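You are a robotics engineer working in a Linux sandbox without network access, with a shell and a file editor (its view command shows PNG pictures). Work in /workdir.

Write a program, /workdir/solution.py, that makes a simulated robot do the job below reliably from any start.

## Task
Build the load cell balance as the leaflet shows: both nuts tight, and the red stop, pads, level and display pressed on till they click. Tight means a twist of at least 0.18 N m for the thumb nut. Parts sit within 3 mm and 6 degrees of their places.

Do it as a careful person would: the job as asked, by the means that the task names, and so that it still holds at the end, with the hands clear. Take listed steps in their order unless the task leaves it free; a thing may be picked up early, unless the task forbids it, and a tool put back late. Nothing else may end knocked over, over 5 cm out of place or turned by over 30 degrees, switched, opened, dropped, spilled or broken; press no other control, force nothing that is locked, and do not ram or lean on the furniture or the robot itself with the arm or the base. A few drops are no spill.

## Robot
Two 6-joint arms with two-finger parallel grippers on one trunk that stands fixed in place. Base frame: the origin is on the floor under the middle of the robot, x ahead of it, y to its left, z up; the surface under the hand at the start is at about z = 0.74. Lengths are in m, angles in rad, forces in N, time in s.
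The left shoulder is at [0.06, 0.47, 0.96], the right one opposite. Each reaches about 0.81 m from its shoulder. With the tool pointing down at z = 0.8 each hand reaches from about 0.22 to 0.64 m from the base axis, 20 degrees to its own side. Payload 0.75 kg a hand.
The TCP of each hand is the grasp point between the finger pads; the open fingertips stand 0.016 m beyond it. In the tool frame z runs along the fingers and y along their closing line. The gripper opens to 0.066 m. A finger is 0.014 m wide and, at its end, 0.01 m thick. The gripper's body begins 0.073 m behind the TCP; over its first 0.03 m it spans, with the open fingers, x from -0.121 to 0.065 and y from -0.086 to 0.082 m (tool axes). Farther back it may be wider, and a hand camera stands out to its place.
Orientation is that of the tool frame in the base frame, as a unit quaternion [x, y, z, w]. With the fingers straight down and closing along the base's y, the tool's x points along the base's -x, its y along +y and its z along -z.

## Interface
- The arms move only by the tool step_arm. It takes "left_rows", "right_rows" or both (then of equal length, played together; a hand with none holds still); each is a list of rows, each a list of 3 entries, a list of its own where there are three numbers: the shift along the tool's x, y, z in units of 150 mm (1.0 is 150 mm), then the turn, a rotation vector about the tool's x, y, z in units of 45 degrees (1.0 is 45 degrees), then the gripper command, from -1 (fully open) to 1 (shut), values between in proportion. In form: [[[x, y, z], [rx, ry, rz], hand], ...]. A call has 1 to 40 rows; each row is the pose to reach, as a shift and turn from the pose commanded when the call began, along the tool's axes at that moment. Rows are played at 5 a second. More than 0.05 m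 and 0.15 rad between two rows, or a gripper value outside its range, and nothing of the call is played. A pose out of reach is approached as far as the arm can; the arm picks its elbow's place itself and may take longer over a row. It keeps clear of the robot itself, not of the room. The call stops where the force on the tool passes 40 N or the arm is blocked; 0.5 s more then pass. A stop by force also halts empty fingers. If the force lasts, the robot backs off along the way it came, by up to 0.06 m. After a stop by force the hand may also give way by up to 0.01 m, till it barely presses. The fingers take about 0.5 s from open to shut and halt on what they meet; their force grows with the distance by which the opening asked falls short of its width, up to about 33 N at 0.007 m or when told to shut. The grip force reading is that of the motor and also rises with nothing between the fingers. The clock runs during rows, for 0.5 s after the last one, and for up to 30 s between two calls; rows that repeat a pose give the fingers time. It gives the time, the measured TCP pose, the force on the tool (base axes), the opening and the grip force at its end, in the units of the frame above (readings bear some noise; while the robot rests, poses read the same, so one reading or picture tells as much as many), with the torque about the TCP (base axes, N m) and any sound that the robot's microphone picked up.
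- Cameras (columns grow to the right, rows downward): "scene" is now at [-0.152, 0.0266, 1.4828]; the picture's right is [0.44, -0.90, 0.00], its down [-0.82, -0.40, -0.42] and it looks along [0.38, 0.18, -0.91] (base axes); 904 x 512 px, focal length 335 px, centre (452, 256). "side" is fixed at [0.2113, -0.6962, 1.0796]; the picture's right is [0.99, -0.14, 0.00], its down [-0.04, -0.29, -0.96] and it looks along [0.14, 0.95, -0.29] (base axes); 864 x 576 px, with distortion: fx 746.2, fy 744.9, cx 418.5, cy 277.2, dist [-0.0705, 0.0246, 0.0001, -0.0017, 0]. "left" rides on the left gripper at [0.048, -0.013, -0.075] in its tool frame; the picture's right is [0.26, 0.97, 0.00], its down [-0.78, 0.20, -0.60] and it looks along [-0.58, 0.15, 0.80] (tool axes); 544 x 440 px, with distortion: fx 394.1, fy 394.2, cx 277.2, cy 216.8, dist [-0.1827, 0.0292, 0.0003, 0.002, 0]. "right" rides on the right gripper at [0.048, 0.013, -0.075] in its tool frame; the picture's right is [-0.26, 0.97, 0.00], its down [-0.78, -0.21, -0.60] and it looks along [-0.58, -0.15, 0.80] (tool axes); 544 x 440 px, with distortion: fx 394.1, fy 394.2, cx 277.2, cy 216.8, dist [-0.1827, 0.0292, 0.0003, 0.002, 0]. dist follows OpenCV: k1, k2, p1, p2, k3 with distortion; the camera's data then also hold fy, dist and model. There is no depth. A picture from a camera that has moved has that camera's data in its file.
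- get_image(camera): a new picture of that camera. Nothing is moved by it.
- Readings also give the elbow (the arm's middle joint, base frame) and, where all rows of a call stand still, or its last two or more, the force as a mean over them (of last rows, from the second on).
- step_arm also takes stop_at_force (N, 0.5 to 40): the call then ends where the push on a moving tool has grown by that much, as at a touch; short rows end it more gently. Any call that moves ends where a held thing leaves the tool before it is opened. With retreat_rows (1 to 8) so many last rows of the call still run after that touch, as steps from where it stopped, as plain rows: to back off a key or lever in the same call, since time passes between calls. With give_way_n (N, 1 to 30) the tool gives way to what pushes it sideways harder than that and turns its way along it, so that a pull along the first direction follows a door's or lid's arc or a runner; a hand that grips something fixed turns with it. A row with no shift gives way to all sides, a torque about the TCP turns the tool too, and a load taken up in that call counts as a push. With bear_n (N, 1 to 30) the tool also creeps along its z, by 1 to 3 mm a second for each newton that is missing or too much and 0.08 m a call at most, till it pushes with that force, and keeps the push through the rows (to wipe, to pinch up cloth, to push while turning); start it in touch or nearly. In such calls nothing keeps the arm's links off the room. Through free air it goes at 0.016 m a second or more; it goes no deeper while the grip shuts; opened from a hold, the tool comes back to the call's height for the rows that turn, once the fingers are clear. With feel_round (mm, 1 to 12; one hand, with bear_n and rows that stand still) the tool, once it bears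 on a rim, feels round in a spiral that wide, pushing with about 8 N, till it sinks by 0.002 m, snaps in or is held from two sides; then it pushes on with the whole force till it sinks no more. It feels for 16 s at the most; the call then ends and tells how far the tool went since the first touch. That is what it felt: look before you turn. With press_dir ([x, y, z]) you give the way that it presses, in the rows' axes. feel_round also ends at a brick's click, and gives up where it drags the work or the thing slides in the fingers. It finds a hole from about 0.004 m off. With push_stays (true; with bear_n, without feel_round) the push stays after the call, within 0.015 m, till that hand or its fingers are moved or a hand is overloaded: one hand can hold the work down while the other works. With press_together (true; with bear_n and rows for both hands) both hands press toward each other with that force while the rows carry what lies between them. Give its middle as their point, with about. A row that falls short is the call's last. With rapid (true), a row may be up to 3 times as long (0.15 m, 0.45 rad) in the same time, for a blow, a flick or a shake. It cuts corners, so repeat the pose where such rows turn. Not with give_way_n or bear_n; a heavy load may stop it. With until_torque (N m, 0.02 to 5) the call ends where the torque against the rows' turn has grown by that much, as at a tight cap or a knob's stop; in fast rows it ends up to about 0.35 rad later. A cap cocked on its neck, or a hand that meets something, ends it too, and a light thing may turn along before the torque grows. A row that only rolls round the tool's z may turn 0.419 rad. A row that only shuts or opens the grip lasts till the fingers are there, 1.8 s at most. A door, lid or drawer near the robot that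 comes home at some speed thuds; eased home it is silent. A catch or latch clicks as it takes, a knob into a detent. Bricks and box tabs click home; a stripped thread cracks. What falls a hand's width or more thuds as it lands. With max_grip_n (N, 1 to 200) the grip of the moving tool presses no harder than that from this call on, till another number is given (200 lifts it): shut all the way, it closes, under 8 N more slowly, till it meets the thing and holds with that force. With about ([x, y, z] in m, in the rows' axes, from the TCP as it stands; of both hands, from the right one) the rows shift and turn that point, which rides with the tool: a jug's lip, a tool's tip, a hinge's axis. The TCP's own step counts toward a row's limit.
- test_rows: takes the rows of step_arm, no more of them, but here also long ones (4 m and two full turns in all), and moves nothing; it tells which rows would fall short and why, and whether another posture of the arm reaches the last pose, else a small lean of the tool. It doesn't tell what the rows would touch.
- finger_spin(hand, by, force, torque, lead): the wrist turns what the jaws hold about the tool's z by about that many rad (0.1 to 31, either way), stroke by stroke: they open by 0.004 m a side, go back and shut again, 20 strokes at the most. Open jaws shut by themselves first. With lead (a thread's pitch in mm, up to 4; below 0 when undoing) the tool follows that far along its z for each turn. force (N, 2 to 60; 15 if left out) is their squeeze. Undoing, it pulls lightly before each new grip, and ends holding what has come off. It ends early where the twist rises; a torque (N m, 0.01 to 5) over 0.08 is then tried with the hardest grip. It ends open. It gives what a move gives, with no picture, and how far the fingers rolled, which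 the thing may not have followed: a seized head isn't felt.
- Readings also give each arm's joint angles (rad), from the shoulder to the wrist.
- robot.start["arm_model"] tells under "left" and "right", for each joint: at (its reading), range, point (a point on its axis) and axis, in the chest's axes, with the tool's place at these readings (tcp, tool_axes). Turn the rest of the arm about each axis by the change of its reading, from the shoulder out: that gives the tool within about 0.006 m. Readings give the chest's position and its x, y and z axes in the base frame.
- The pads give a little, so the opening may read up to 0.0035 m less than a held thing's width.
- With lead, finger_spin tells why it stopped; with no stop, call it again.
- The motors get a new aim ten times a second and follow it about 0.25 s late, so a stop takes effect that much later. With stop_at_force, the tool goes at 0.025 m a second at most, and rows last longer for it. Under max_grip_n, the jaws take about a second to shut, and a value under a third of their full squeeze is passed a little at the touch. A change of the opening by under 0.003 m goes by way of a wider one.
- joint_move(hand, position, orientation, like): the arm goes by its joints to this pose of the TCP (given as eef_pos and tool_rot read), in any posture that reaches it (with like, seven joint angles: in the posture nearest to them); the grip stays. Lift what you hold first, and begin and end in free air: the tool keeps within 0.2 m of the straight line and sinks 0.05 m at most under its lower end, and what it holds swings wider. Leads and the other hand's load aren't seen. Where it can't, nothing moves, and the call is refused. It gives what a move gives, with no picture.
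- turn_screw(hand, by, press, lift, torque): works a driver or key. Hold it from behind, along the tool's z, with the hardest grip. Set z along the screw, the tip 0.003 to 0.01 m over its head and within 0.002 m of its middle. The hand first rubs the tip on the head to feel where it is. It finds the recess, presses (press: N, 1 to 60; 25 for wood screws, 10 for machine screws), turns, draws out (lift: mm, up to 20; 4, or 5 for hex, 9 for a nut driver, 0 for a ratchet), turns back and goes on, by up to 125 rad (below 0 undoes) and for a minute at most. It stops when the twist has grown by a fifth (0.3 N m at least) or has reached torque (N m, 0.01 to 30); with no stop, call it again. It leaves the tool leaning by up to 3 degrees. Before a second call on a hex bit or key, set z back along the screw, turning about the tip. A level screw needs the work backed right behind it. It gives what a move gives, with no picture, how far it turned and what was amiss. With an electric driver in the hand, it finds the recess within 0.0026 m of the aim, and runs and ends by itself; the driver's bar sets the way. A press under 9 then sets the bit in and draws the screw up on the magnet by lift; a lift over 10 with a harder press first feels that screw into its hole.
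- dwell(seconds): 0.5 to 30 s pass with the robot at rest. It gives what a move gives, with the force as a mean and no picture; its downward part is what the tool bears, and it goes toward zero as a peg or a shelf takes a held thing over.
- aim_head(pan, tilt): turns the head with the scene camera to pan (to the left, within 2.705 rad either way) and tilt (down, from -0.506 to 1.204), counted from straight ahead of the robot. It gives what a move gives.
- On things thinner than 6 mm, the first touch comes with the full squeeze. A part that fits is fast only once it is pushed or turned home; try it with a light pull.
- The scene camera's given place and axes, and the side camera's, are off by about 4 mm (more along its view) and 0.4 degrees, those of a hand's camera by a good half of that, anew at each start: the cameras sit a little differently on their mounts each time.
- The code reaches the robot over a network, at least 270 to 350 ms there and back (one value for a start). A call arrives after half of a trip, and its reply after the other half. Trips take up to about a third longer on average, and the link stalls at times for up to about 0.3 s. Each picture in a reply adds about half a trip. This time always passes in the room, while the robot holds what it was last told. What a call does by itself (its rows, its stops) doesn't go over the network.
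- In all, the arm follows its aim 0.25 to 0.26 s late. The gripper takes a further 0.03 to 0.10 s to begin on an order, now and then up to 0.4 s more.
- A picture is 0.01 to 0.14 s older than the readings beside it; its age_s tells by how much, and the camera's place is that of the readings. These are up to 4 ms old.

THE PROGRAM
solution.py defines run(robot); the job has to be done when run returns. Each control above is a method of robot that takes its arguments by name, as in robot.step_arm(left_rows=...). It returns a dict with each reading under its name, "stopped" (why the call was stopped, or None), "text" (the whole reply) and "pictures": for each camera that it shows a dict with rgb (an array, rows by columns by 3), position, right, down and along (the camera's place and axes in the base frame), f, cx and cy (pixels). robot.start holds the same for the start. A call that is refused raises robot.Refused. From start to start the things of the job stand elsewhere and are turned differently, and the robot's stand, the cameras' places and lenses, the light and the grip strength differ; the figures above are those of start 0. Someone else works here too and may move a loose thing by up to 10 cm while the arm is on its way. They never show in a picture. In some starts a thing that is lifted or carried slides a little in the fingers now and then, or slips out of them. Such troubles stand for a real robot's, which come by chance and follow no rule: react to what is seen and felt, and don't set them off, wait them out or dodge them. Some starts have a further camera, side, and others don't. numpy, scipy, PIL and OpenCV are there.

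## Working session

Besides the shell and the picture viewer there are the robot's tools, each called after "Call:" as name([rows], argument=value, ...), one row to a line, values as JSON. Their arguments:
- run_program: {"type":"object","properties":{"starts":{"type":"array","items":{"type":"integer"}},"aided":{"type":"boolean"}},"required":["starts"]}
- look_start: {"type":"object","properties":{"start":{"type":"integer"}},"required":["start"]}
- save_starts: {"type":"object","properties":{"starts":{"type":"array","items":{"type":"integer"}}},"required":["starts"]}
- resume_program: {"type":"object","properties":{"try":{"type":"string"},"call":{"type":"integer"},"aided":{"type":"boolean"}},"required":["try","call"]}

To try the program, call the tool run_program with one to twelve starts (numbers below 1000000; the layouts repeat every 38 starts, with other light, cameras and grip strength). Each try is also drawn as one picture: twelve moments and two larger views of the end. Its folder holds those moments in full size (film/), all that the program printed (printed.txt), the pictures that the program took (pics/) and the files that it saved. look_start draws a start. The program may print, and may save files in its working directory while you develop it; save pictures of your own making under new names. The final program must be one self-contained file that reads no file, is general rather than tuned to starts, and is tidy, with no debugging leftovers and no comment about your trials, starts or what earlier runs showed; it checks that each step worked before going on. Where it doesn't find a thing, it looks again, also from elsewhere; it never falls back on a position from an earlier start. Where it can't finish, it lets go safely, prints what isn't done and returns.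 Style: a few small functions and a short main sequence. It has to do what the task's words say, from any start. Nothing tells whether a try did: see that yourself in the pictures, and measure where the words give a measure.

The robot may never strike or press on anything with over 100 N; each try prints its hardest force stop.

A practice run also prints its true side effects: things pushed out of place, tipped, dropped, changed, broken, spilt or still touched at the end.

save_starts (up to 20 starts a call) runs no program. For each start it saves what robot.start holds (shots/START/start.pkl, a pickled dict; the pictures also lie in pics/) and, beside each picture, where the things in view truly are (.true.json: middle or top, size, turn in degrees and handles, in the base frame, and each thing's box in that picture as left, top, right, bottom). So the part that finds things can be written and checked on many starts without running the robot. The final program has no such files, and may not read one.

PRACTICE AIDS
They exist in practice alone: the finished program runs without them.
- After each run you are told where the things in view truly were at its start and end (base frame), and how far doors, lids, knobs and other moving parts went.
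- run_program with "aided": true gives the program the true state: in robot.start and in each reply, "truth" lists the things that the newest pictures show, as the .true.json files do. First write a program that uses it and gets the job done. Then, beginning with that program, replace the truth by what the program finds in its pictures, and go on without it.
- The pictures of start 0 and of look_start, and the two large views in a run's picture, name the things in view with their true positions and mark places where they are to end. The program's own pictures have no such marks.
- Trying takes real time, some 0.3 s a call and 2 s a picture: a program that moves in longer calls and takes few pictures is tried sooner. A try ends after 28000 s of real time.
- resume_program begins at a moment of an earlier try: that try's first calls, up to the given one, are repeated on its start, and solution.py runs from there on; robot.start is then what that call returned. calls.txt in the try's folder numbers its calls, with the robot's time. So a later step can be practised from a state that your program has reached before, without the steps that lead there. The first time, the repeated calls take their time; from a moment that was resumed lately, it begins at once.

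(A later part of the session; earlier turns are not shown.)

View /tmp/a.png

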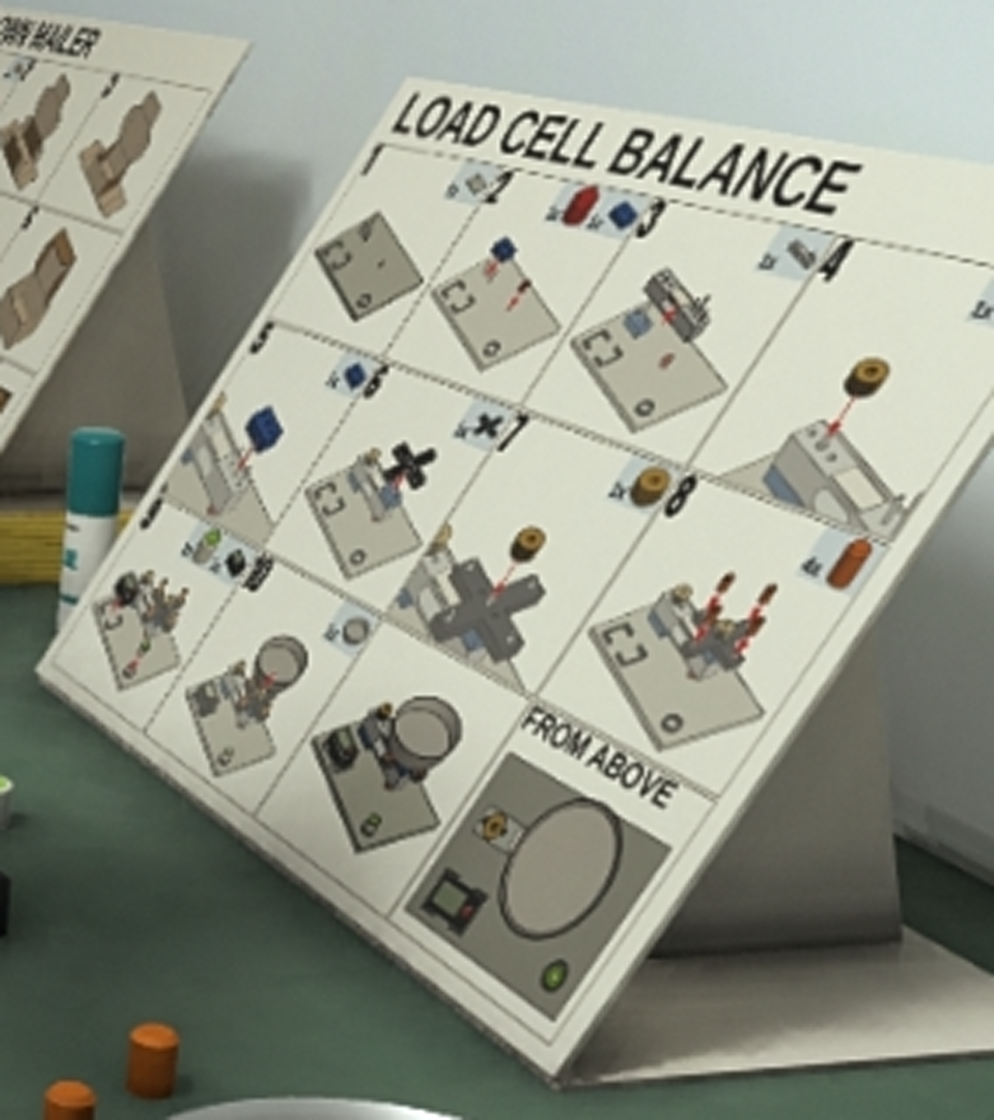

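View /tmp/b.png

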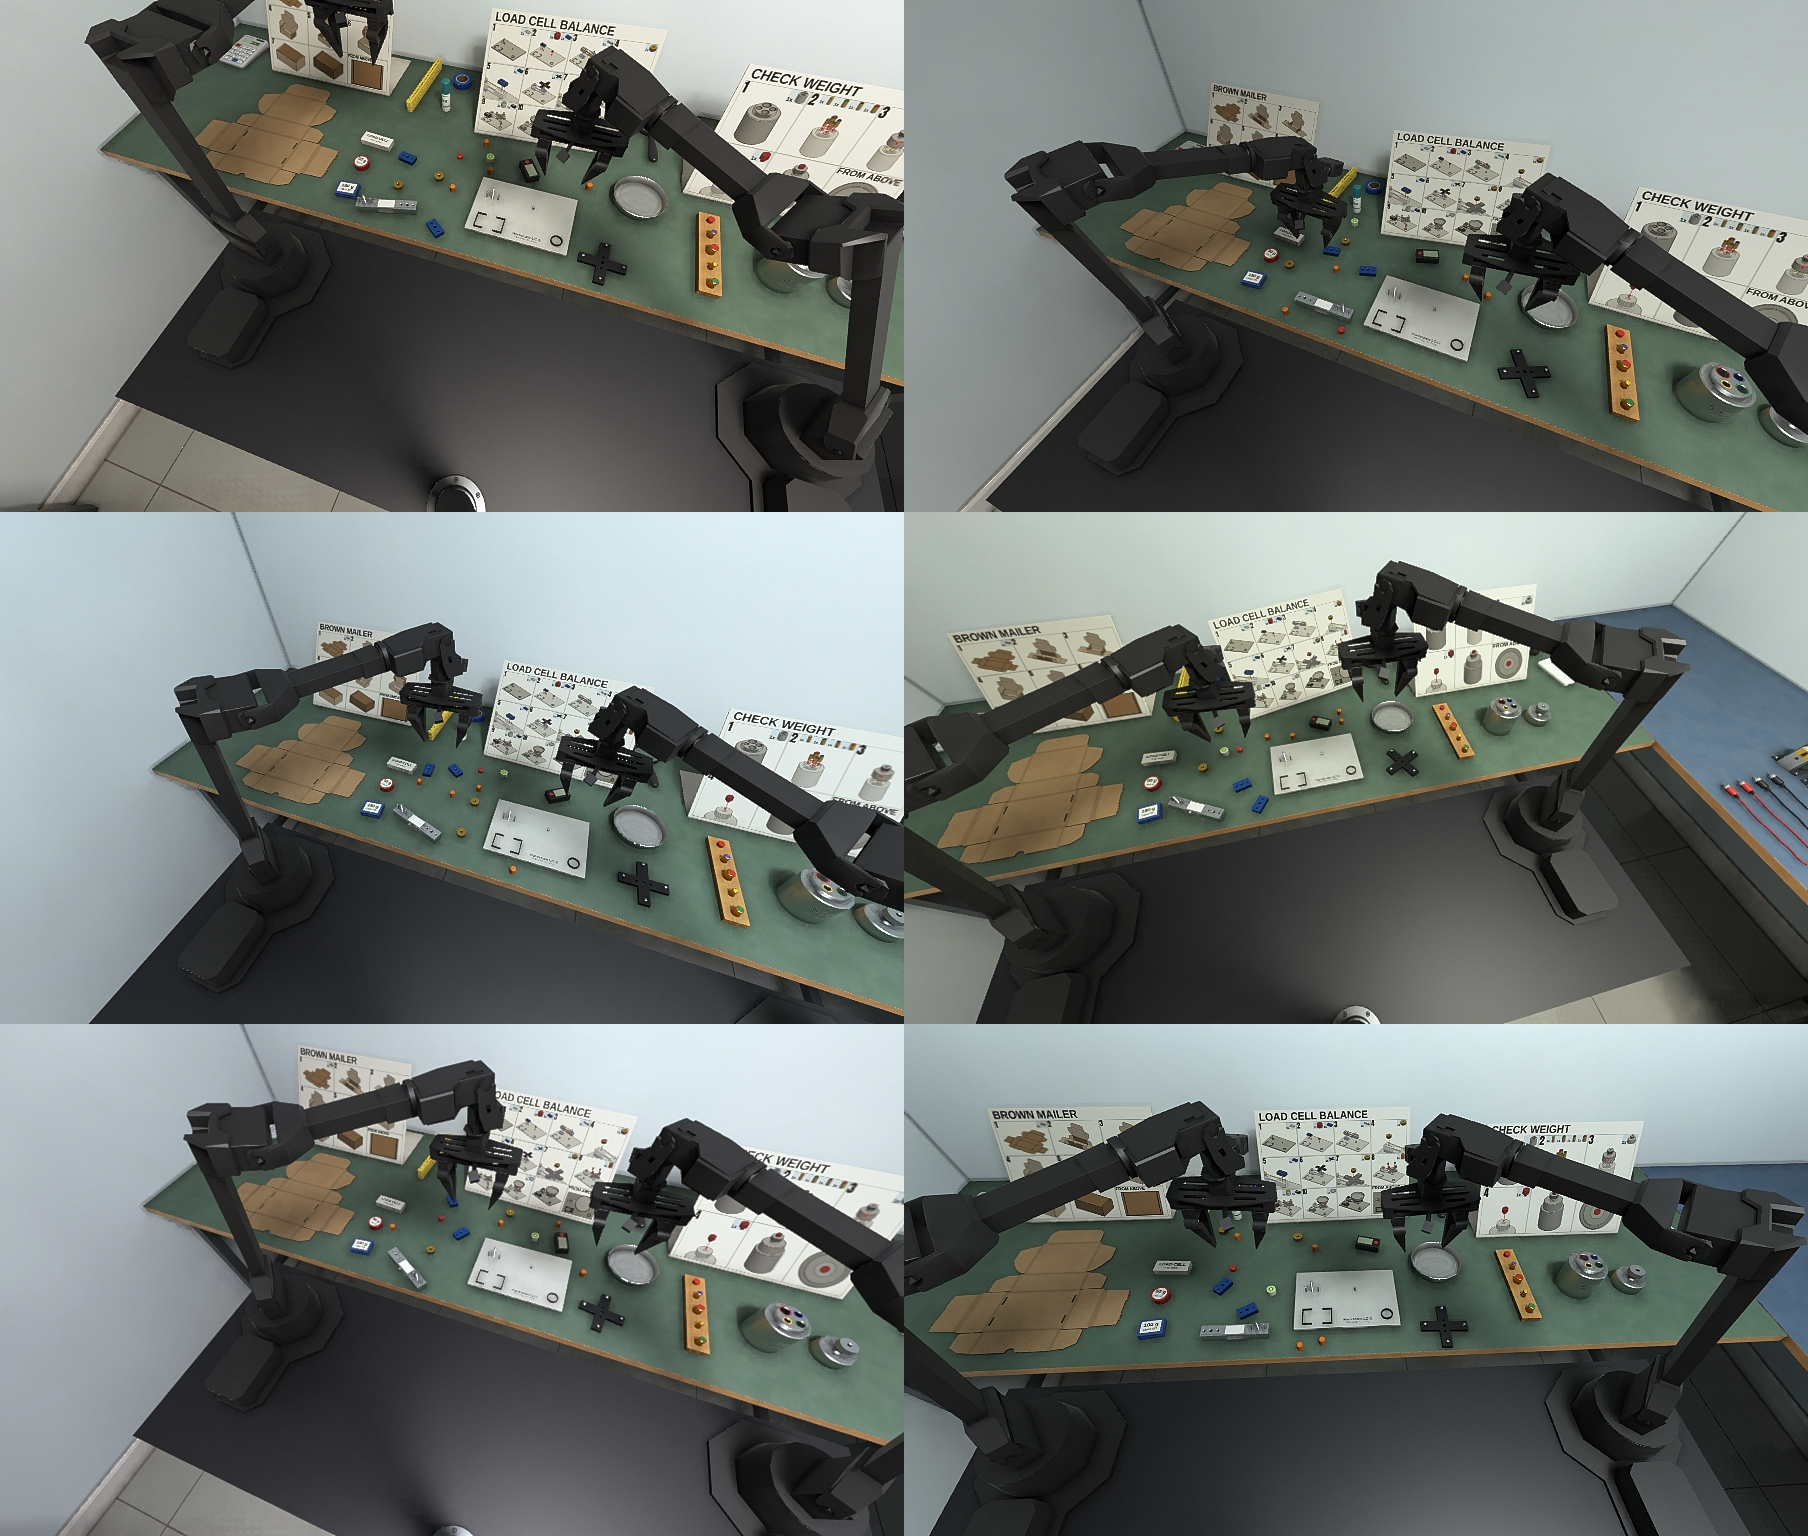

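```bash
cd /workdir; cat > stats.py <<'E'
import json,glob,pickle,numpy as np,collections
allp=collections.defaultdict(list)
for s in range(38):
    d=pickle.load(open(f'shots/{s}/start.pkl','rb'))
    th={}
    for f in glob.glob(f'shots/{s}/pics/*.true.json'):
        for t in json.load(open(f))['things']:
            th[(t['name'],tuple(t['centre']))]=t
    cnt=collections.Counter(k[0] for k in th)
    print(s,list(d['pictures']),d['left_eef_pos'],d['right_eef_pos'],d['text'].split('\n')[-1],len(th), d['pictures']['scene']['position'], d['pictures']['scene']['f'], d['pictures']['left']['f'],d['pictures']['left']['rgb'].shape)
    for t in th.values(): allp[t['name']].append(t['centre']+[t['yaw'],t['tilt']]+t['size'])
for k,v in allp.items():
    v=np.array(v); print(k,len(v),'\n  ',v.min(0),'\n  ',v.max(0))
for k in ['bar load cell','display module','balance base','pan carrier','round pan']:
    print(k,[ (v[0],v[1],v[3]) for v in allp[k]])
E
python3 stats.py
```

```text
0 ['scene', 'right', 'left', 'side'] [0.359, 0.3129, 0.9957] [0.3529, -0.0098, 0.952] head pan, tilt: [0.452, 1.136] 16 [-0.152   0.0266  1.4828] 335.3 394.1 (440, 544, 3)
1 ['scene', 'right', 'left', 'side'] [0.4333, 0.4068, 1.0822] [0.3528, -0.0264, 0.9882] head pan, tilt: [0.325, 1.066] 16 [-0.1445  0.0211  1.4873] 362.5 394.1 (440, 544, 3)
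2 ['scene', 'right', 'left', 'side'] [0.349, 0.3331, 0.9802] [0.2856, -0.0476, 1.0399] head pan, tilt: [0.398, 0.808] 16 [-0.1322  0.0315  1.5063] 365.4 394.1 (440, 544, 3)
3 ['scene', 'right', 'left', 'side'] [0.3583, 0.2166, 1.063] [0.345, -0.0795, 1.0198] head pan, tilt: [0.335, 0.789] 16 [-0.1295  0.027   1.5079] 341.8 394.1 (440, 544, 3)
4 ['scene', 'right', 'left', 'side'] [0.323, 0.1453, 1.0254] [0.3107, -0.1698, 1.0843] head pan, tilt: [-0.225, 0.956] 16 [-0.1358 -0.0163  1.4948] 316.6 394.1 (440, 544, 3)
5 ['scene', 'right', 'left', 'side'] [0.3202, 0.1511, 1.0617] [0.3335, -0.1184, 1.0258] head pan, tilt: [0.354, 0.984] 16 [-0.14    0.0247  1.4929] 334.7 394.1 (440, 544, 3)
6 ['scene', 'right', 'left', 'side'] [0.3146, 0.1633, 1.0619] [0.3206, -0.15, 1.0361] head pan, tilt: [-0.054, 0.888] 16 [-0.1302 -0.0042  1.5   ] 376.6 394.1 (440, 544, 3)
7 ['scene', 'right', 'left', 'side'] [0.4195, 0.367, 1.0139] [0.3524, -0.0215, 0.9521] head pan, tilt: [0.421, 1.045] 16 [-0.1454  0.0276  1.4887] 334.5 394.1 (440, 544, 3)
8 ['scene', 'right', 'left', 'side'] [0.4388, 0.3855, 0.9956] [0.3533, 0.0042, 0.952] head pan, tilt: [0.356, 1.011] 16 [-0.1417  0.0243  1.491 ] 393.7 394.1 (440, 544, 3)
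9 ['scene', 'right', 'left', 'side'] [0.3167, 0.3097, 1.0316] [0.3531, -0.0146, 0.953] head pan, tilt: [0.066, 1.044] 16 [-0.1396  0.0044  1.4888] 352.8 394.1 (440, 544, 3)
10 ['scene', 'right', 'left', 'side'] [0.3251, 0.1409, 1.0075] [0.2678, -0.111, 1.0729] head pan, tilt: [-0.106, 0.775] 16 [-0.1248 -0.0088  1.509 ] 368.2 394.1 (440, 544, 3)
11 ['scene', 'right', 'left', 'side'] [0.415, 0.2647, 0.999] [0.3388, -0.1022, 1.0035] head pan, tilt: [0.374, 0.965] 16 [-0.1395  0.0265  1.4943] 422.1 394.1 (440, 544, 3)
12 ['scene', 'right', 'left', 'side'] [0.4564, 0.373, 1.0289] [0.2875, -0.039, 1.0453] head pan, tilt: [0.063, 0.979] 16 [-0.1356  0.0045  1.4932] 323.3 394.1 (440, 544, 3)
13 ['scene', 'right', 'left', 'side'] [0.2914, 0.3715, 1.0557] [0.4077, -0.5659, 0.9411] head pan, tilt: [0.145, 1.012] 16 [-0.1382  0.01    1.4909] 385.8 394.1 (440, 544, 3)
14 ['scene', 'right', 'left', 'side'] [0.4183, 0.2345, 1.0095] [0.3251, -0.1398, 0.9987] head pan, tilt: [-0.188, 1.016] 16 [-0.1389 -0.013   1.4906] 372.9 394.1 (440, 544, 3)
15 ['scene', 'right', 'left', 'side'] [0.363, 0.2085, 1.0501] [0.328, -0.1328, 1.0152] head pan, tilt: [-0.255, 0.813] 16 [-0.1288 -0.0204  1.5059] 375.4 394.1 (440, 544, 3)
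16 ['scene', 'right', 'left', 'side'] [0.3351, 0.1151, 1.0174] [0.3711, -0.1929, 1.0114] head pan, tilt: [-0.281, 1.101] 16 [-0.146  -0.0176  1.4849] 310.4 394.1 (440, 544, 3)
17 ['scene', 'right', 'left', 'side'] [0.38, 0.2822, 1.04] [0.3407, -0.0952, 0.9837] head pan, tilt: [0.178, 1.023] 16 [-0.1392  0.0122  1.4902] 412.2 394.1 (440, 544, 3)
18 ['scene', 'right', 'left', 'side'] [0.4229, 0.3993, 1.0046] [0.2847, -0.0549, 1.0662] head pan, tilt: [0.389, 0.867] 16 [-0.1348  0.0296  1.5016] 363.0 394.1 (440, 544, 3)
19 ['scene', 'right', 'left', 'side'] [0.3397, 0.3259, 1.0482] [0.3531, 0.0147, 0.9518] head pan, tilt: [-0.023, 0.792] 16 [-0.1252 -0.0018  1.5076] 339.8 394.1 (440, 544, 3)
20 ['scene', 'right', 'left', 'side'] [0.4531, 0.3356, 0.9825] [0.353, -0.0242, 0.9967] head pan, tilt: [0.093, 0.733] 16 [-0.1228  0.0078  1.5125] 338.5 394.1 (440, 544, 3)
21 ['scene', 'right', 'left', 'side'] [0.3247, 0.1423, 1.0312] [0.3252, -0.1399, 1.0049] head pan, tilt: [-0.159, 0.824] 16 [-0.1277 -0.0127  1.505 ] 335.3 394.1 (440, 544, 3)
22 ['scene', 'right', 'left', 'side'] [0.3183, 0.1559, 1.0438] [0.3435, -0.0841, 1.0087] head pan, tilt: [0.215, 0.754] 16 [-0.1253  0.0178  1.5108] 320.8 394.1 (440, 544, 3)
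23 ['scene', 'right', 'left', 'side'] [0.3326, 0.2543, 1.0375] [0.3506, -0.0492, 1.0291] head pan, tilt: [0.38, 0.983] 16 [-0.1406  0.0265  1.493 ] 417.8 394.1 (440, 544, 3)
24 ['scene', 'right', 'left', 'side'] [0.335, 0.1148, 1.0326] [0.401, -0.2142, 0.9778] head pan, tilt: [-0.03, 0.799] 16 [-0.1255 -0.0025  1.5071] 363.1 394.1 (440, 544, 3)
25 ['scene', 'right', 'left', 'side'] [0.3597, 0.2135, 0.9997] [0.34, -0.0979, 1.0269] head pan, tilt: [0.251, 0.895] 16 [-0.1328  0.0191  1.4994] 377.8 394.1 (440, 544, 3)
26 ['scene', 'right', 'left', 'side'] [0.4313, 0.2499, 0.9979] [0.2792, -0.0782, 1.0568] head pan, tilt: [0.002, 0.801] 16 [-1.2550e-01  1.0000e-04  1.5069e+00] 394.6 394.1 (440, 544, 3)
27 ['scene', 'right', 'left', 'side'] [0.3124, 0.4489, 1.0332] [0.2883, 0.0268, 0.9744] head pan, tilt: [0.529, 1.098] 16 [-0.1519  0.0321  1.4852] 318.5 394.1 (440, 544, 3)
28 ['scene', 'right', 'left', 'side'] [0.3541, 0.2229, 1.0476] [0.3518, -0.0394, 0.9972] head pan, tilt: [0.035, 0.963] 16 [-0.1344  0.0025  1.4943] 391.3 394.1 (440, 544, 3)
29 ['scene', 'right', 'left', 'side'] [0.3652, 0.2036, 0.9918] [0.2765, -0.0877, 1.0797] head pan, tilt: [0.01, 1.056] 16 [-1.4040e-01  7.0000e-04  1.4879e+00] 369.8 394.1 (440, 544, 3)
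30 ['scene', 'right', 'left', 'side'] [0.3203, 0.3528, 1.0311] [0.3537, 0.0041, 0.9516] head pan, tilt: [0.058, 1.068] 16 [-0.1413  0.0038  1.4872] 310.6 394.1 (440, 544, 3)
31 ['scene', 'right', 'left', 'side'] [0.3252, 0.1411, 1.0632] [0.3281, -0.1328, 0.9907] head pan, tilt: [0.033, 0.955] 16 [-0.1339  0.0024  1.495 ] 305.6 394.1 (440, 544, 3)
32 ['scene', 'right', 'left', 'side'] [0.3609, 0.2123, 1.058] [0.2848, -0.0539, 1.0588] head pan, tilt: [0.194, 0.972] 16 [-0.1364  0.0139  1.4937] 313.5 394.1 (440, 544, 3)
33 ['scene', 'right', 'left', 'side'] [0.3342, 0.2524, 1.0386] [0.3491, -0.0566, 0.9885] head pan, tilt: [0.086, 1.005] 16 [-0.1372  0.006   1.4914] 355.8 394.1 (440, 544, 3)
34 ['scene', 'right', 'left', 'side'] [0.3219, 0.2672, 1.0601] [0.3533, -0.0086, 0.9529] head pan, tilt: [0.072, 1.066] 16 [-0.1412  0.0047  1.4872] 330.3 394.1 (440, 544, 3)
35 ['scene', 'right', 'left', 'side'] [0.3116, 0.1681, 1.0626] [0.3407, -0.0942, 1.0078] head pan, tilt: [0.316, 1.004] 16 [-0.1404  0.0217  1.4915] 320.7 394.1 (440, 544, 3)
36 ['scene', 'right', 'left', 'side'] [0.3541, 0.3299, 0.9969] [0.2815, -0.0707, 1.0563] head pan, tilt: [-0.079, 1.047] 16 [-0.14   -0.0053  1.4885] 364.8 394.1 (440, 544, 3)
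37 ['scene', 'right', 'left', 'side'] [0.3943, 0.1383, 0.977] [0.3744, -0.1866, 0.9943] head pan, tilt: [0.19, 1.038] 16 [-0.1404  0.0128  1.4891] 324.1 394.1 (440, 544, 3)
blue spacer 76 
   [ 2.43e-01  5.00e-03  7.46e-01 -1.78e+02  0.00e+00  4.60e-02  2.60e-02
  1.20e-02] 
   [6.69e-01 4.93e-01 7.46e-01 1.74e+02 0.00e+00 4.60e-02 2.60e-02 1.20e-02]
bar load cell 38 
   [ 2.83e-01  1.59e-01  7.65e-01 -1.75e+02  0.00e+00  1.52e-01  2.80e-02
  5.10e-02] 
   [5.50e-01 4.33e-01 7.65e-01 1.73e+02 0.00e+00 1.52e-01 2.80e-02 5.10e-02]
pan carrier 38 
   [ 2.83e-01 -3.83e-01  7.48e-01 -1.65e+02  0.00e+00  1.10e-01  1.10e-01
  1.60e-02] 
   [ 4.37e-01 -8.10e-02  7.48e-01  1.79e+02  0.00e+00  1.10e-01  1.10e-01
  1.60e-02]
round pan 38 
   [ 4.55e-01 -3.56e-01  7.53e-01 -1.80e+02  0.00e+00  1.32e-01  1.29e-01
  2.60e-02] 
   [ 6.14e-01 -8.10e-02  7.53e-01  1.73e+02  0.00e+00  1.32e-01  1.29e-01
  2.60e-02]
overload stop 38 
   [ 2.50e-01 -4.00e-03  7.46e-01 -1.68e+02  0.00e+00  1.60e-02  1.60e-02
  1.20e-02] 
   [7.11e-01 4.98e-01 7.46e-01 1.71e+02 0.00e+00 1.60e-02 1.60e-02 1.20e-02]
thumb nut 76 
   [ 2.42e-01 -1.25e-01  7.47e-01 -1.78e+02  0.00e+00  2.60e-02  2.60e-02
  1.40e-02] 
   [6.71e-01 4.82e-01 7.47e-01 1.80e+02 0.00e+00 2.60e-02 2.60e-02 1.40e-02]
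bubble level 38 
   [ 3.35e-01  2.10e-02  7.48e-01 -1.67e+02  0.00e+00  2.20e-02  2.20e-02
  1.60e-02] 
   [6.95e-01 4.33e-01 7.48e-01 1.77e+02 0.00e+00 2.20e-02 2.20e-02 1.60e-02]
display module 38 
   [ 3.68e-01 -1.67e-01  7.51e-01 -1.78e+02  0.00e+00  6.40e-02  3.60e-02
  2.20e-02] 
   [6.30e-01 3.40e-01 7.51e-01 1.77e+02 0.00e+00 6.40e-02 3.60e-02 2.20e-02]
pan pad 152 
   [ 2.53e-01 -2.10e-01  7.49e-01 -1.76e+02  0.00e+00  1.40e-02  1.40e-02
  1.90e-02] 
   [6.72e-01 5.27e-01 7.49e-01 1.78e+02 0.00e+00 1.40e-02 1.40e-02 1.90e-02]
balance base 33 
   [ 3.65e-01 -7.00e-02  7.68e-01 -9.00e+01  0.00e+00  2.50e-01  1.70e-01
  5.60e-02] 
   [ 4.65e-01  1.80e-01  7.68e-01 -9.00e+01  0.00e+00  2.50e-01  1.70e-01
  5.60e-02]
yellow tipped slug 6 
   [ 0.35  -0.46   0.76   0.     0.     0.011  0.011  0.028] 
   [ 0.4   -0.31   0.76   0.     0.     0.011  0.011  0.028]
red weight tin 8 
   [ 3.95e-01  3.85e-01  7.48e-01 -1.02e+02  0.00e+00  4.40e-02  4.40e-02
  1.70e-02] 
   [ 4.45e-01  5.85e-01  7.48e-01 -1.02e+02  0.00e+00  4.40e-02  4.40e-02
  1.70e-02]
blue weight case 15 
   [ 3.00e-01  3.80e-01  7.48e-01 -8.40e+01  0.00e+00  5.60e-02  4.40e-02
  1.70e-02] 
   [ 4.00e-01  6.30e-01  7.48e-01 -8.40e+01  0.00e+00  5.60e-02  4.40e-02
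  1.70e-02]
green tipped slug 10 
   [ 0.355 -0.46   0.76   0.     0.     0.016  0.016  0.028] 
   [ 0.405 -0.36   0.76   0.     0.     0.016  0.016  0.028]
white load cell carton 2 
   [ 4.85e-01  5.28e-01  7.48e-01 -9.40e+01  0.00e+00  8.80e-02  3.40e-02
  1.70e-02] 
   [ 5.35e-01  5.28e-01  7.48e-01 -9.40e+01  0.00e+00  8.80e-02  3.40e-02
  1.70e-02]
check weight body 1 
   [  0.435  -0.46    0.788 -90.      0.      0.09    0.09    0.096] 
   [  0.435  -0.46    0.788 -90.      0.      0.09    0.09    0.096]
balance leaflet 1 
   [ 7.03e-01  7.70e-02  8.73e-01 -8.90e+01  0.00e+00  4.20e-01  1.93e-01
  2.65e-01] 
   [ 7.03e-01  7.70e-02  8.73e-01 -8.90e+01  0.00e+00  4.20e-01  1.93e-01
  2.65e-01]
bar load cell [(0.371, 0.355, 5.0), (0.331, 0.36, 104.0), (0.34, 0.315, -90.0), (0.345, 0.293, 71.0), (0.334, 0.307, 61.0), (0.32, 0.325, -123.0), (0.329, 0.236, -90.0), (0.417, 0.254, 173.0), (0.285, 0.336, -86.0), (0.359, 0.395, 93.0), (0.287, 0.21, -106.0), (0.374, 0.354, -11.0), (0.36, 0.305, -88.0), (0.352, 0.399, 85.0), (0.336, 0.262, -96.0), (0.295, 0.174, -91.0), (0.337, 0.22, -91.0), (0.367, 0.324, -98.0), (0.312, 0.371, -99.0), (0.318, 0.392, 56.0), (0.362, 0.433, -21.0), (0.466, 0.343, 12.0), (0.393, 0.259, -93.0), (0.347, 0.37, -127.0), (0.411, 0.348, 2.0), (0.537, 0.432, -175.0), (0.457, 0.202, -10.0), (0.379, 0.418, -90.0), (0.358, 0.402, -102.0), (0.349, 0.342, -130.0), (0.359, 0.358, 67.0), (0.385, 0.221, -73.0), (0.402, 0.295, -165.0), (0.387, 0.324, -102.0), (0.31, 0.389, -69.0), (0.365, 0.255, -115.0), (0.55, 0.247, -85.0), (0.283, 0.159, -90.0)]
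display module [(0.497, 0.113, 96.0), (0.56, 0.044, 33.0), (0.612, 0.122, 109.0), (0.571, -0.051, 122.0), (0.564, -0.06, 60.0), (0.556, -0.056, 15.0), (0.598, -0.088, -106.0), (0.566, -0.008, 128.0), (0.473, 0.292, 176.0), (0.561, -0.01, -92.0), (0.559, -0.126, -105.0), (0.616, -0.082, -160.0), (0.599, 0.072, -88.0), (0.443, 0.34, -108.0), (0.536, -0.09, -178.0), (0.608, -0.167, 4.0), (0.551, -0.002, 54.0), (0.368, -0.114, 177.0), (0.617, 0.159, 14.0), (0.523, 0.107, -169.0), (0.555, 0.021, 99.0), (0.63, -0.14, -6.0), (0.619, -0.056, -52.0), (0.571, 0.062, 99.0), (0.59, -0.125, -110.0), (0.559, 0.027, -175.0), (0.553, -0.157, -18.0), (0.596, 0.182, 7.0), (0.607, 0.071, 39.0), (0.536, 0.119, -155.0), (0.53, 0.301, -11.0), (0.571, -0.112, -62.0), (0.545, -0.085, -90.0), (0.56, 0.007, -101.0), (0.566, 0.291, -10.0), (0.542, 0.035, -87.0), (0.571, 0.107, -59.0), (0.532, -0.136, 119.0)]
balance base [(0.365, 0.13, -90.0), (0.415, 0.03, -90.0), (0.415, -0.02, -90.0), (0.415, -0.02, -90.0), (0.415, 0.03, -90.0), (0.415, -0.02, -90.0), (0.415, 0.08, -90.0), (0.365, 0.08, -90.0), (0.415, 0.08, -90.0), (0.365, -0.07, -90.0), (0.415, 0.08, -90.0), (0.365, 0.03, -90.0), (0.415, -0.02, -90.0), (0.415, -0.02, -90.0), (0.415, 0.08, -90.0), (0.365, 0.13, -90.0), (0.415, 0.08, -90.0), (0.465, -0.02, -90.0), (0.465, 0.03, -90.0), (0.415, 0.08, -90.0), (0.415, -0.02, -90.0), (0.415, 0.08, -90.0), (0.465, 0.03, -90.0), (0.415, 0.18, -90.0), (0.415, 0.08, -90.0), (0.365, 0.08, -90.0), (0.465, 0.08, -90.0), (0.415, -0.02, -90.0), (0.415, 0.03, -90.0), (0.415, 0.08, -90.0), (0.365, 0.13, -90.0), (0.415, 0.03, -90.0), (0.365, -0.07, -90.0)]
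pan carrier [(0.309, -0.108, 179.0), (0.34, -0.178, 178.0), (0.357, -0.166, -65.0), (0.368, -0.276, -89.0), (0.362, -0.27, -153.0), (0.366, -0.19, 172.0), (0.327, -0.248, -3.0), (0.388, -0.135, 19.0), (0.304, -0.19, 22.0), (0.347, -0.196, 173.0), (0.292, -0.321, 25.0), (0.437, -0.141, -87.0), (0.412, -0.182, 173.0), (0.351, -0.174, 149.0), (0.283, -0.237, -14.0), (0.403, -0.308, 50.0), (0.372, -0.241, -118.0), (0.333, -0.24, 133.0), (0.35, -0.081, 12.0), (0.305, -0.111, 90.0), (0.395, -0.172, -27.0), (0.412, -0.304, 105.0), (0.394, -0.307, -4.0), (0.373, -0.206, 70.0), (0.363, -0.323, 96.0), (0.366, -0.184, 167.0), (0.401, -0.29, 43.0), (0.395, -0.12, 82.0), (0.351, -0.166, 82.0), (0.293, -0.178, -165.0), (0.435, -0.224, 55.0), (0.358, -0.229, -100.0), (0.354, -0.191, -72.0), (0.359, -0.183, -80.0), (0.316, -0.175, -23.0), (0.341, -0.275, -40.0), (0.37, -0.222, 36.0), (0.318, -0.383, -164.0)]
round pan [(0.525, -0.159, -180.0), (0.552, -0.241, 161.0), (0.554, -0.202, -105.0), (0.527, -0.268, -73.0), (0.532, -0.289, -88.0), (0.537, -0.249, 160.0), (0.519, -0.263, -169.0), (0.54, -0.155, 0.0), (0.477, -0.187, 20.0), (0.517, -0.164, -134.0), (0.455, -0.34, 81.0), (0.586, -0.202, 83.0), (0.555, -0.202, 0.0), (0.544, -0.093, 19.0), (0.46, -0.225, 30.0), (0.614, -0.32, -90.0), (0.564, -0.287, 13.0), (0.564, -0.17, -35.0), (0.524, -0.145, -5.0), (0.491, -0.096, 157.0), (0.559, -0.137, -1.0), (0.572, -0.333, -79.0), (0.586, -0.181, 93.0), (0.548, -0.185, -80.0), (0.549, -0.279, 26.0), (0.535, -0.172, 10.0), (0.568, -0.293, -95.0), (0.552, -0.081, 173.0), (0.517, -0.146, -23.0), (0.472, -0.191, 29.0), (0.6, -0.161, -178.0), (0.53, -0.261, 122.0), (0.528, -0.242, -12.0), (0.592, -0.195, -2.0), (0.479, -0.164, -1.0), (0.553, -0.25, -3.0), (0.559, -0.164, -22.0), (0.49, -0.356, -171.0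)]
```

Call:
look_start(start=6)

```text
time: 0.0
left_eef_pos: [0.3146, 0.1633, 1.0619]
left_tool_rot: [0.002, 1.0, 0.004, -0.003]
left_contact_force: [0.1, 0.0, 0.5]
left_torque: [0.01, 0.02, 0.0]
left_finger_gap: 0.0661
left_finger_force: 0.1
left_joint angles: [0.878, 0.14, 0.0, 1.389, 0.0, 1.623, 0.874]
left_elbow: [0.1232, 0.3943, 1.2488]
right_eef_pos: [0.3206, -0.15, 1.0361]
right_tool_rot: [-0.001, 1.0, -0.004, -0.003]
right_contact_force: [0.7, -0.2, -0.1]
right_torque: [0.02, 0.02, 0.02]
right_finger_gap: 0.0659
right_finger_force: 0.0
right_joint angles: [0.887, 0.19, 0.0, 1.407, 0.0, 1.557, 0.885]
right_elbow: [0.1319, -0.3826, 1.2429]
chest position: [-0.0, -0.0, 0.9601]
chest axes: [[1.0, 0.0, 0.0], [0.0, 1.0, 0.0], [0.0, 0.0, 1.0]]
head pan, tilt: [-0.054, 0.888]
pictures: runs/003_start6/pics/000_scene.png, runs/003_start6/pics/000_right.png, runs/003_start6/pics/000_left.png, runs/003_start6/pics/000_side.png
```

View /workdir/runs/003_start6/pics/000_side.png

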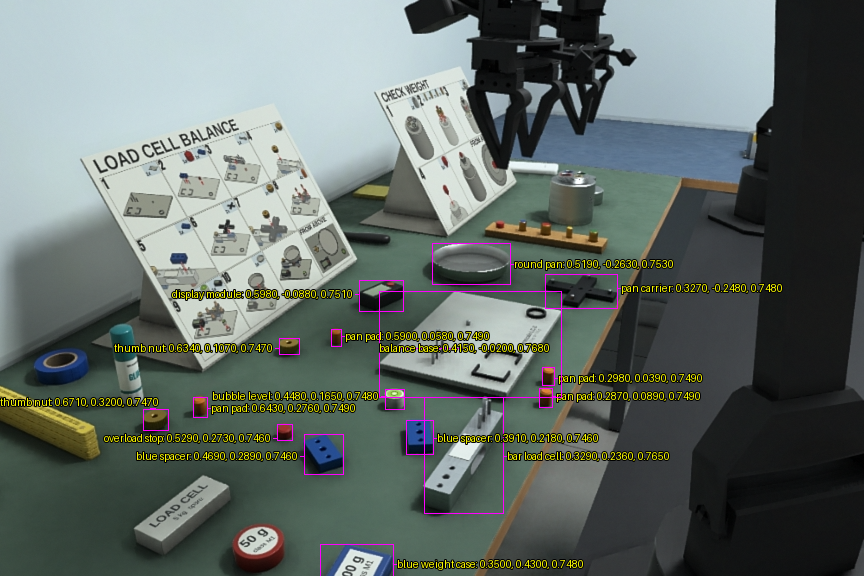

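View /workdir/shots/6/pics/000_left.png

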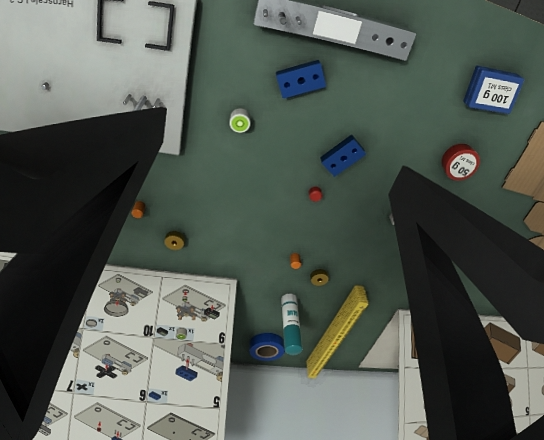

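```bash
mkdir -p /workdir/dev && cd /workdir && cat > dev/lib0.py <<'E'
import numpy as np, time, pickle, os, sys
from scipy.spatial.transform import Rotation as Rot
DOWN = np.array([[-1,0,0],[0,1,0],[0,0,-1.]])
def rz(a): return Rot.from_rotvec([0,0,a]).as_matrix()
def ry(a): return Rot.from_rotvec([0,a,0]).as_matrix()
def rx(a): return Rot.from_rotvec([a,0,0]).as_matrix()
np.set_printoptions(precision=4,suppress=True,linewidth=200)
class Arm:
    def __init__(s, robot, side):
        s.r, s.side = robot, side
        s.read(robot.start); s.cp, s.cR = s.p.copy(), s.R.copy(); s.grip=-1
    def read(s, d):
        s.last=d
        s.p=np.array(d[s.side+'_eef_pos']); s.R=Rot.from_quat(d[s.side+'_tool_rot']).as_matrix()
        s.f=np.array(d[s.side+'_contact_force']); s.gap=d[s.side+'_finger_gap']
    def go(s, p, R=None, grip=None, step=0.04, hold=1, **kw):
        p=np.array(p,float); R=s.cR if R is None else R
        if grip is not None: s.grip=grip
        d=s.cR.T@(p-s.cp); w=Rot.from_matrix(s.cR.T@R).as_rotvec()
        n=int(max(1,np.ceil(np.linalg.norm(d)/step),np.ceil(np.linalg.norm(w)/0.14)))
        rows=[[list(d*min(1,i/n)/0.15),list(w*min(1,i/n)/(np.pi/4)),s.grip] for i in range(1,n+1+hold)]
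        r=s.r.step_arm(**{s.side+'_rows':rows},**kw)
        s.read(r); s.cp,s.cR=p,R
        print(s.side,'go',p,'err',(s.p-p)*1000,'rot',np.degrees(Rot.from_matrix(s.R@R.T).as_rotvec()),'f',s.f,r['stopped'],list(r.get('pictures',{})))
        return r
E
cat > dev/e1.py <<'E'
def run(robot):
    print(os.getcwd(), os.listdir('.'), [a for a in dir(robot) if not a.startswith('__')])
    L=Arm(robot,'left'); R=Arm(robot,'right')
    print(robot.start.get('truth'))
    r=R.go([0.33,-0.3,1.0],DOWN)
    print(r['text']); print(r.keys())
    for y in (0.16,0.07,-0.02,-0.11):
        for x,z in ((0.53,0.90),(0.56,0.97)):
            L.go([x,y,z],ry(-0.45)@DOWN)
            r=robot.get_image(camera='left')
    print(r['text']); print(r.keys())
    L.go([0.4,0.2,0.95],DOWN)
    r=robot.aim_head(pan=0,tilt=0.9); print(r['text'], list(r['pictures']))
    r=robot.get_image(camera='scene')
    print(r.get('truth'))
E
cat dev/lib0.py dev/e1.py > solution.py
```

```text
(no output)
```

Call:
run_program(starts=[6], aided=true)

```text
start 6: the program ran to its end; ended at 22 s after 20 calls; force stops 0; side effects: none; picture: runs/004_start6/film.png
truly, at the start (base frame, m): blue spacer middle [0.469, 0.289, 0.746], turned -37.0 degrees; bar load cell middle [0.329, 0.236, 0.765], turned -90.0 degrees; blue spacer middle [0.391, 0.218, 0.746], turned -62.0 degrees; pan carrier middle [0.327, -0.248, 0.748], turned -3.0 degrees; round pan middle [0.519, -0.263, 0.753], turned -169.0 degrees; overload stop middle [0.529, 0.273, 0.746], turned -66.0 degrees; thumb nut middle [0.634, 0.107, 0.747], turned 51.0 degrees; thumb nut middle [0.671, 0.32, 0.747], turned -158.0 degrees; bubble level middle [0.448, 0.165, 0.748], turned -107.0 degrees; display module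 middle [0.598, -0.088, 0.751], turned -106.0 degrees; pan pad middle [0.298, 0.039, 0.749], turned -118.0 degrees; pan pad middle [0.643, 0.276, 0.749], turned -63.0 degrees; pan pad middle [0.287, 0.089, 0.749], turned -89.0 degrees; pan pad middle [0.59, 0.058, 0.749], turned 18.0 degrees; balance base middle [0.415, -0.02, 0.768], turned -90.0 degrees; blue weight case middle [0.35, 0.43, 0.748], turned -84.0 degrees
truly, at the end (base frame, m): blue spacer middle [0.469, 0.289, 0.746], turned -37.0 degrees; bar load cell middle [0.329, 0.236, 0.765], turned -90.0 degrees; blue spacer middle [0.391, 0.218, 0.746], turned -62.0 degrees; pan carrier middle [0.327, -0.248, 0.748], turned -3.0 degrees; round pan middle [0.519, -0.263, 0.753], turned -169.0 degrees; overload stop middle [0.529, 0.273, 0.746], turned -66.0 degrees; thumb nut middle [0.634, 0.107, 0.747], turned 51.0 degrees; thumb nut middle [0.671, 0.32, 0.747], turned -158.0 degrees; bubble level middle [0.448, 0.165, 0.748], turned -107.0 degrees; display module middle [0.598, -0.088, 0.751], turned -106.0 degrees; pan pad middle [0.298, 0.039, 0.749], turned -118.0 degrees; pan pad middle [0.643, 0.276, 0.749], turned -63.0 degrees; pan pad middle [0.287, 0.089, 0.749], turned -89.0 degrees; pan pad middle [0.59, 0.058, 0.749], turned 18.0 degrees; blue weight case middle [0.35, 0.43, 0.748], turned -84.0 degrees; red weight tin middle [0.445, 0.435, 0.748], turned -102.0 degrees
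.559, -0.098, 0.0, 1.897, 0.007, 1.358, 0.559]
right_elbow: [0.087, -0.4539, 1.266]
chest position: [-0.0, -0.0, 0.9601]
chest axes: [[1.0, 0.0, 0.0], [0.0, 1.0, 0.0], [0.0, 0.0, 1.0]]
head pan, tilt: [0.0, 0.902] []
[{'name': 'blue spacer', 'centre': [0.469, 0.289, 0.746], 'size': [0.046, 0.026, 0.012], 'yaw': -37.0, 'tilt': 0, 'foot_top_z': [0.74, 0.752]}, {'name': 'bar load cell', 'centre': [0.329, 0.236, 0.765], 'size': [0.152, 0.028, 0.051], 'yaw': -90.0, 'tilt': 0, 'foot_top_z': [0.74, 0.791]}, {'name': 'blue spacer', 'centre': [0.391, 0.218, 0.746], 'size': [0.046, 0.026, 0.012], 'yaw': -62.0, 'tilt': 0, 'foot_top_z': [0.74, 0.752]}, {'name': 'pan carrier', 'centre': [0.327, -0.248, 0.748], 'size': [0.11, 0.11, 0.016], 'yaw': -3.0, 'tilt': 0, 'foot_top_z': [0.74, 0.756]}, {'name': 'round pan', 'centre': [0.519, -0.263, 0.753], 'size': [0.132, 0.129, 0.026], 'yaw': -169.0, 'tilt': 0, 'foot_top_z': [0.74, 0.766]}, {'name': 'overload stop', 'centre': [0.529, 0.273, 0.746], 'size': [0.016, 0.016, 0.012], 'yaw': -66.0, 'tilt': 0, 'foot_top_z': [0.74, 0.752]}, {'name': 'thumb nut', 'centre': [0.634, 0.107, 0.747], 'size': [0.026, 0.026, 0.014], 'yaw': 51.0, 'tilt': 0, 'foot_top_z': [0.74, 0.754]}, {'name': 'thumb nut', 'centre': [0.671, 0.32, 0.747], 'size': [0.026, 0.026, 0.014], 'yaw': -158.0, 'tilt': 0, 'foot_top_z': [0.74, 0.754]}, {'name': 'bubble level', 'centre': [0.448, 0.165, 0.748], 'size': [0.022, 0.022, 0.016], 'yaw': -107.0, 'tilt': 0, 'foot_top_z': [0.74, 0.756]}, {'name': 'display module', 'centre': [0.598, -0.088, 0.751], 'size': [0.064, 0.036, 0.022], 'yaw': -106.0, 'tilt': 0, 'foot_top_z': [0.74, 0.762]}, {'name': 'pan pad', 'centre': [0.298, 0.039, 0.749], 'size': [0.014, 0.014, 0.019], 'yaw': -118.0, 'tilt': 0, 'foot_top_z': [0.74, 0.759]}, {'name':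 'pan pad', 'centre': [0.643, 0.276, 0.749], 'size': [0.014, 0.014, 0.019], 'yaw': -63.0, 'tilt': 0, 'foot_top_z': [0.74, 0.759]}, {'name': 'pan pad', 'centre': [0.287, 0.089, 0.749], 'size': [0.014, 0.014, 0.019], 'yaw': -89.0, 'tilt': 0, 'foot_top_z': [0.74, 0.759]}, {'name': 'pan pad', 'centre': [0.59, 0.058, 0.749], 'size': [0.014, 0.014, 0.019], 'yaw': 18.0, 'tilt': 0, 'foot_top_z': [0.74, 0.759]}, {'name': 'blue weight case', 'centre': [0.35, 0.43, 0.748], 'size': [0.056, 0.044, 0.017], 'yaw': -84.0, 'tilt': 0, 'foot_top_z': [0.74, 0.757]}, {'name': 'red weight tin', 'centre': [0.445, 0.435, 0.748], 'size': [0.044, 0.044, 0.017], 'yaw': -102.0, 'tilt': 0, 'foot_top_z': [0.74, 0.757]}]
```

```bash
cd /workdir; ls -R runs/004_start6; cut -c1-400 runs/004_start6/printed.txt; cat runs/004_start6/calls.txt | cut -c1-200
```

```text
runs/004_start6:
calls.txt
film
film.png
pics
printed.txt
solution.py

runs/004_start6/film:
00_0s.png
01_0s.png
02_6s.png
03_6s.png
04_12s.png
05_12s.png
06_20s.png
07_20s.png
08_22s.png
09_22s.png
10_22s.png
11_22s.png

runs/004_start6/pics:
000_left.json
000_left.png
000_right.json
000_right.png
000_scene.json
000_scene.png
000_side.json
000_side.png
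003_left.json
003_left.png
006_left.json
006_left.png
008_left.json
008_left.png
010_left.json
010_left.png
013_left.json
013_left.png
015_left.json
015_left.png
017_left.json
017_left.png
019_left.json
019_left.png
023_scene.json
023_scene.png
/workdir/runs/004_start6 ['.link', 'solution.py', 'printed.txt', 'pics'] ['Refused', '_answer', '_n', 'start']
[{'name': 'blue spacer', 'centre': [0.469, 0.289, 0.746], 'size': [0.046, 0.026, 0.012], 'yaw': -37.0, 'tilt': 0, 'foot_top_z': [0.74, 0.752]}, {'name': 'bar load cell', 'centre': [0.329, 0.236, 0.765], 'size': [0.152, 0.028, 0.051], 'yaw': -90.0, 'tilt': 0, 'foot_top_z': [0.74, 0.791]}, {'name': 'blue spacer', 'centre': [0.391, 0.218, 0.746], 'size': [0.046, 0.026, 0.012], 'yaw': -62.0, 'tilt': 0
right go [ 0.33 -0.3   1.  ] err [ 1.1  1.2 -4. ] rot [-0.4583  1.1459  0.    ] f [9.3 6.  2.8] None []
time: 1.7
left_eef_pos: [0.3148, 0.1627, 1.0615]
left_tool_rot: [0.002, 1.0, 0.003, -0.002]
left_contact_force: [2.9, -4.2, 3.5]
left_torque: [0.17, 0.19, -0.03]
left_finger_gap: 0.0661
left_finger_force: 0.1
left_joint angles: [0.878, 0.14, 0.0, 1.389, 0.0, 1.62, 0.874]
left_elbow: [0.1232, 0.3943, 1.2488]
right_eef_pos: [0.3311, -0.2988, 0.996]
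right_tool_rot: [0.0, 1.0, -0.004, -0.01]
right_contact_force: [9.3, 6.0, 2.8]
right_torque: [-0.2, 0.12, -0.02]
right_finger_gap: 0.0659
right_finger_force: 0.1
right_joint angles: [0.56, -0.089, 0.0, 1.89, 0.005, 1.361, 0.559]
right_elbow: [0.0864, -0.4526, 1.2625]
right joints allow a turn about the tool's z of: [2.443, -3.491]
chest position: [-0.0, -0.0, 0.9601]
chest axes: [[1.0, 0.0, 0.0], [0.0, 1.0, 0.0], [0.0, 0.0, 1.0]]
head pan, tilt: [-0.054, 0.888]
dict_keys(['stopped', 'text', 'time', 'left_eef_pos', 'left_tool_rot', 'left_contact_force', 'left_torque', 'left_finger_gap', 'left_finger_force', 'left_joint angles', 'left_elbow', 'right_eef_pos', 'right_tool_rot', 'right_contact_force', 'right_torque', 'right_finger_gap', 'right_finger_force', 'right_joint angles', 'right_elbow', "right joints allow a turn about the tool's z of", 'chest positi
left go [0.53 0.16 0.9 ] err [-3.3  0.   2.4] rot [-0.3095  0.4894 -0.1884] f [-9.9  8.2  0.3] None []
left go [0.56 0.16 0.97] err [-2.1 -0.8  3.4] rot [-0.584   0.0171 -0.0161] f [-14.2  10.2  -4.1] None []
left go [0.53 0.07 0.9 ] err [-0.2  1.6  3.6] rot [-0.3096  0.2406 -0.1885] f [-13.5  13.2  -1.8] None []
left go [0.56 0.07 0.97] err [-1.8  0.  -0.6] rot [-0.0511  0.2406  0.2235] f [-8.6  7.9 -0.4] None []
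left go [ 0.53 -0.02  0.9 ] err [26.4 85.1 66. ] rot [-0.2234  0.1289 -0.0511] f [-6.   6.3 -0.1] None []
left go [ 0.56 -0.02  0.97] err [-3.8 85.  -4. ] rot [-0.2234  0.1289 -0.0511] f [-4.3  5.6 -1.1] None []
left go [ 0.53 -0.11  0.9 ] err [ 23.2 169.1  66.5] rot [-0.4722 -0.0945  0.0094] f [-0.3  0.6  3.1] None []
left go [ 0.56 -0.11  0.97] err [ -6.8 168.9  -8.7] rot [-0.2234  0.1289 -0.0511] f [ 1.2 -0.1  1.3] None []
taken
dict_keys(['stopped', 'text', 'taken', 'truth', 'pictures'])
left go [0.4  0.2  0.95] err [ -6.3 167.4 -17.3] rot [-0.5729  0.8021  0.2292] f [10.5 -3.6 -2.4] None []
time: 21.3
left_eef_pos: [0.3934, 0.3676, 0.9326]
left_tool_rot: [-0.002, 1.0, -0.005, -0.007]
left_contact_force: [9.8, -4.2, -2.0]
left_torque: [0.0, -0.26, -0.01]
left_finger_gap: 0.0661
left_finger_force: 0.0
left_joint angles: [0.29, 0.059, 0.0, 1.936, 0.016, 1.157, 0.286]
left_elbow: [0.1335, 0.4485, 1.2533]
right_eef_pos: [0.3301, -0.3001, 0.9967]
right_tool_rot: [0.001, 1.0, -0.002, -0.008]
right_contact_force: [4.8, 2.9, -1.3]
right_torque: [-0.06, 0.04, 0.0]
right_finger_gap: 0.0659
right_finger_force: 0.1
right_joint angles: [0.559, -0.098, 0.0, 1.897, 0.007, 1.358, 0.559]
right_elbow: [0.087, -0.4539, 1.266]
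chest position: [-0.0, -0.0, 0.9601]
chest axes: [[1.0, 0.0, 0.0], [0.0, 1.0, 0.0], [0.0, 0.0, 1.0]]
head pan, tilt: [0.0, 0.902] []
[{'name': 'blue spacer', 'centre': [0.469, 0.289, 0.746], 'size': [0.046, 0.026, 0.012], 'yaw': -37.0, 'tilt': 0, 'foot_top_z': [0.74, 0.752]}, {'name': 'bar load cell', 'centre': [0.329, 0.236, 0.765], 'size': [0.152, 0.028, 0.051], 'yaw': -90.0, 'tilt': 0, 'foot_top_z': [0.74, 0.791]}, {'name': 'blue spacer', 'centre': [0.391, 0.218, 0.746], 'size': [0.046, 0.026, 0.012], 'yaw': -62.0, 'tilt': 0
1 1.7 s step_arm
2 4.2 s step_arm
3 4.5 s get_image
4 6.0 s step_arm
5 6.4 s get_image
6 8.2 s step_arm
7 8.5 s get_image
8 10.2 s step_arm
9 10.6 s get_image
10 11.8 s step_arm
11 12.1 s get_image
12 13.3 s step_arm
13 13.6 s get_image
14 14.8 s step_arm
15 15.1 s get_image
16 16.3 s step_arm
17 16.6 s get_image
18 19.9 s step_arm
19 21.3 s aim_head
20 21.6 s get_image
```

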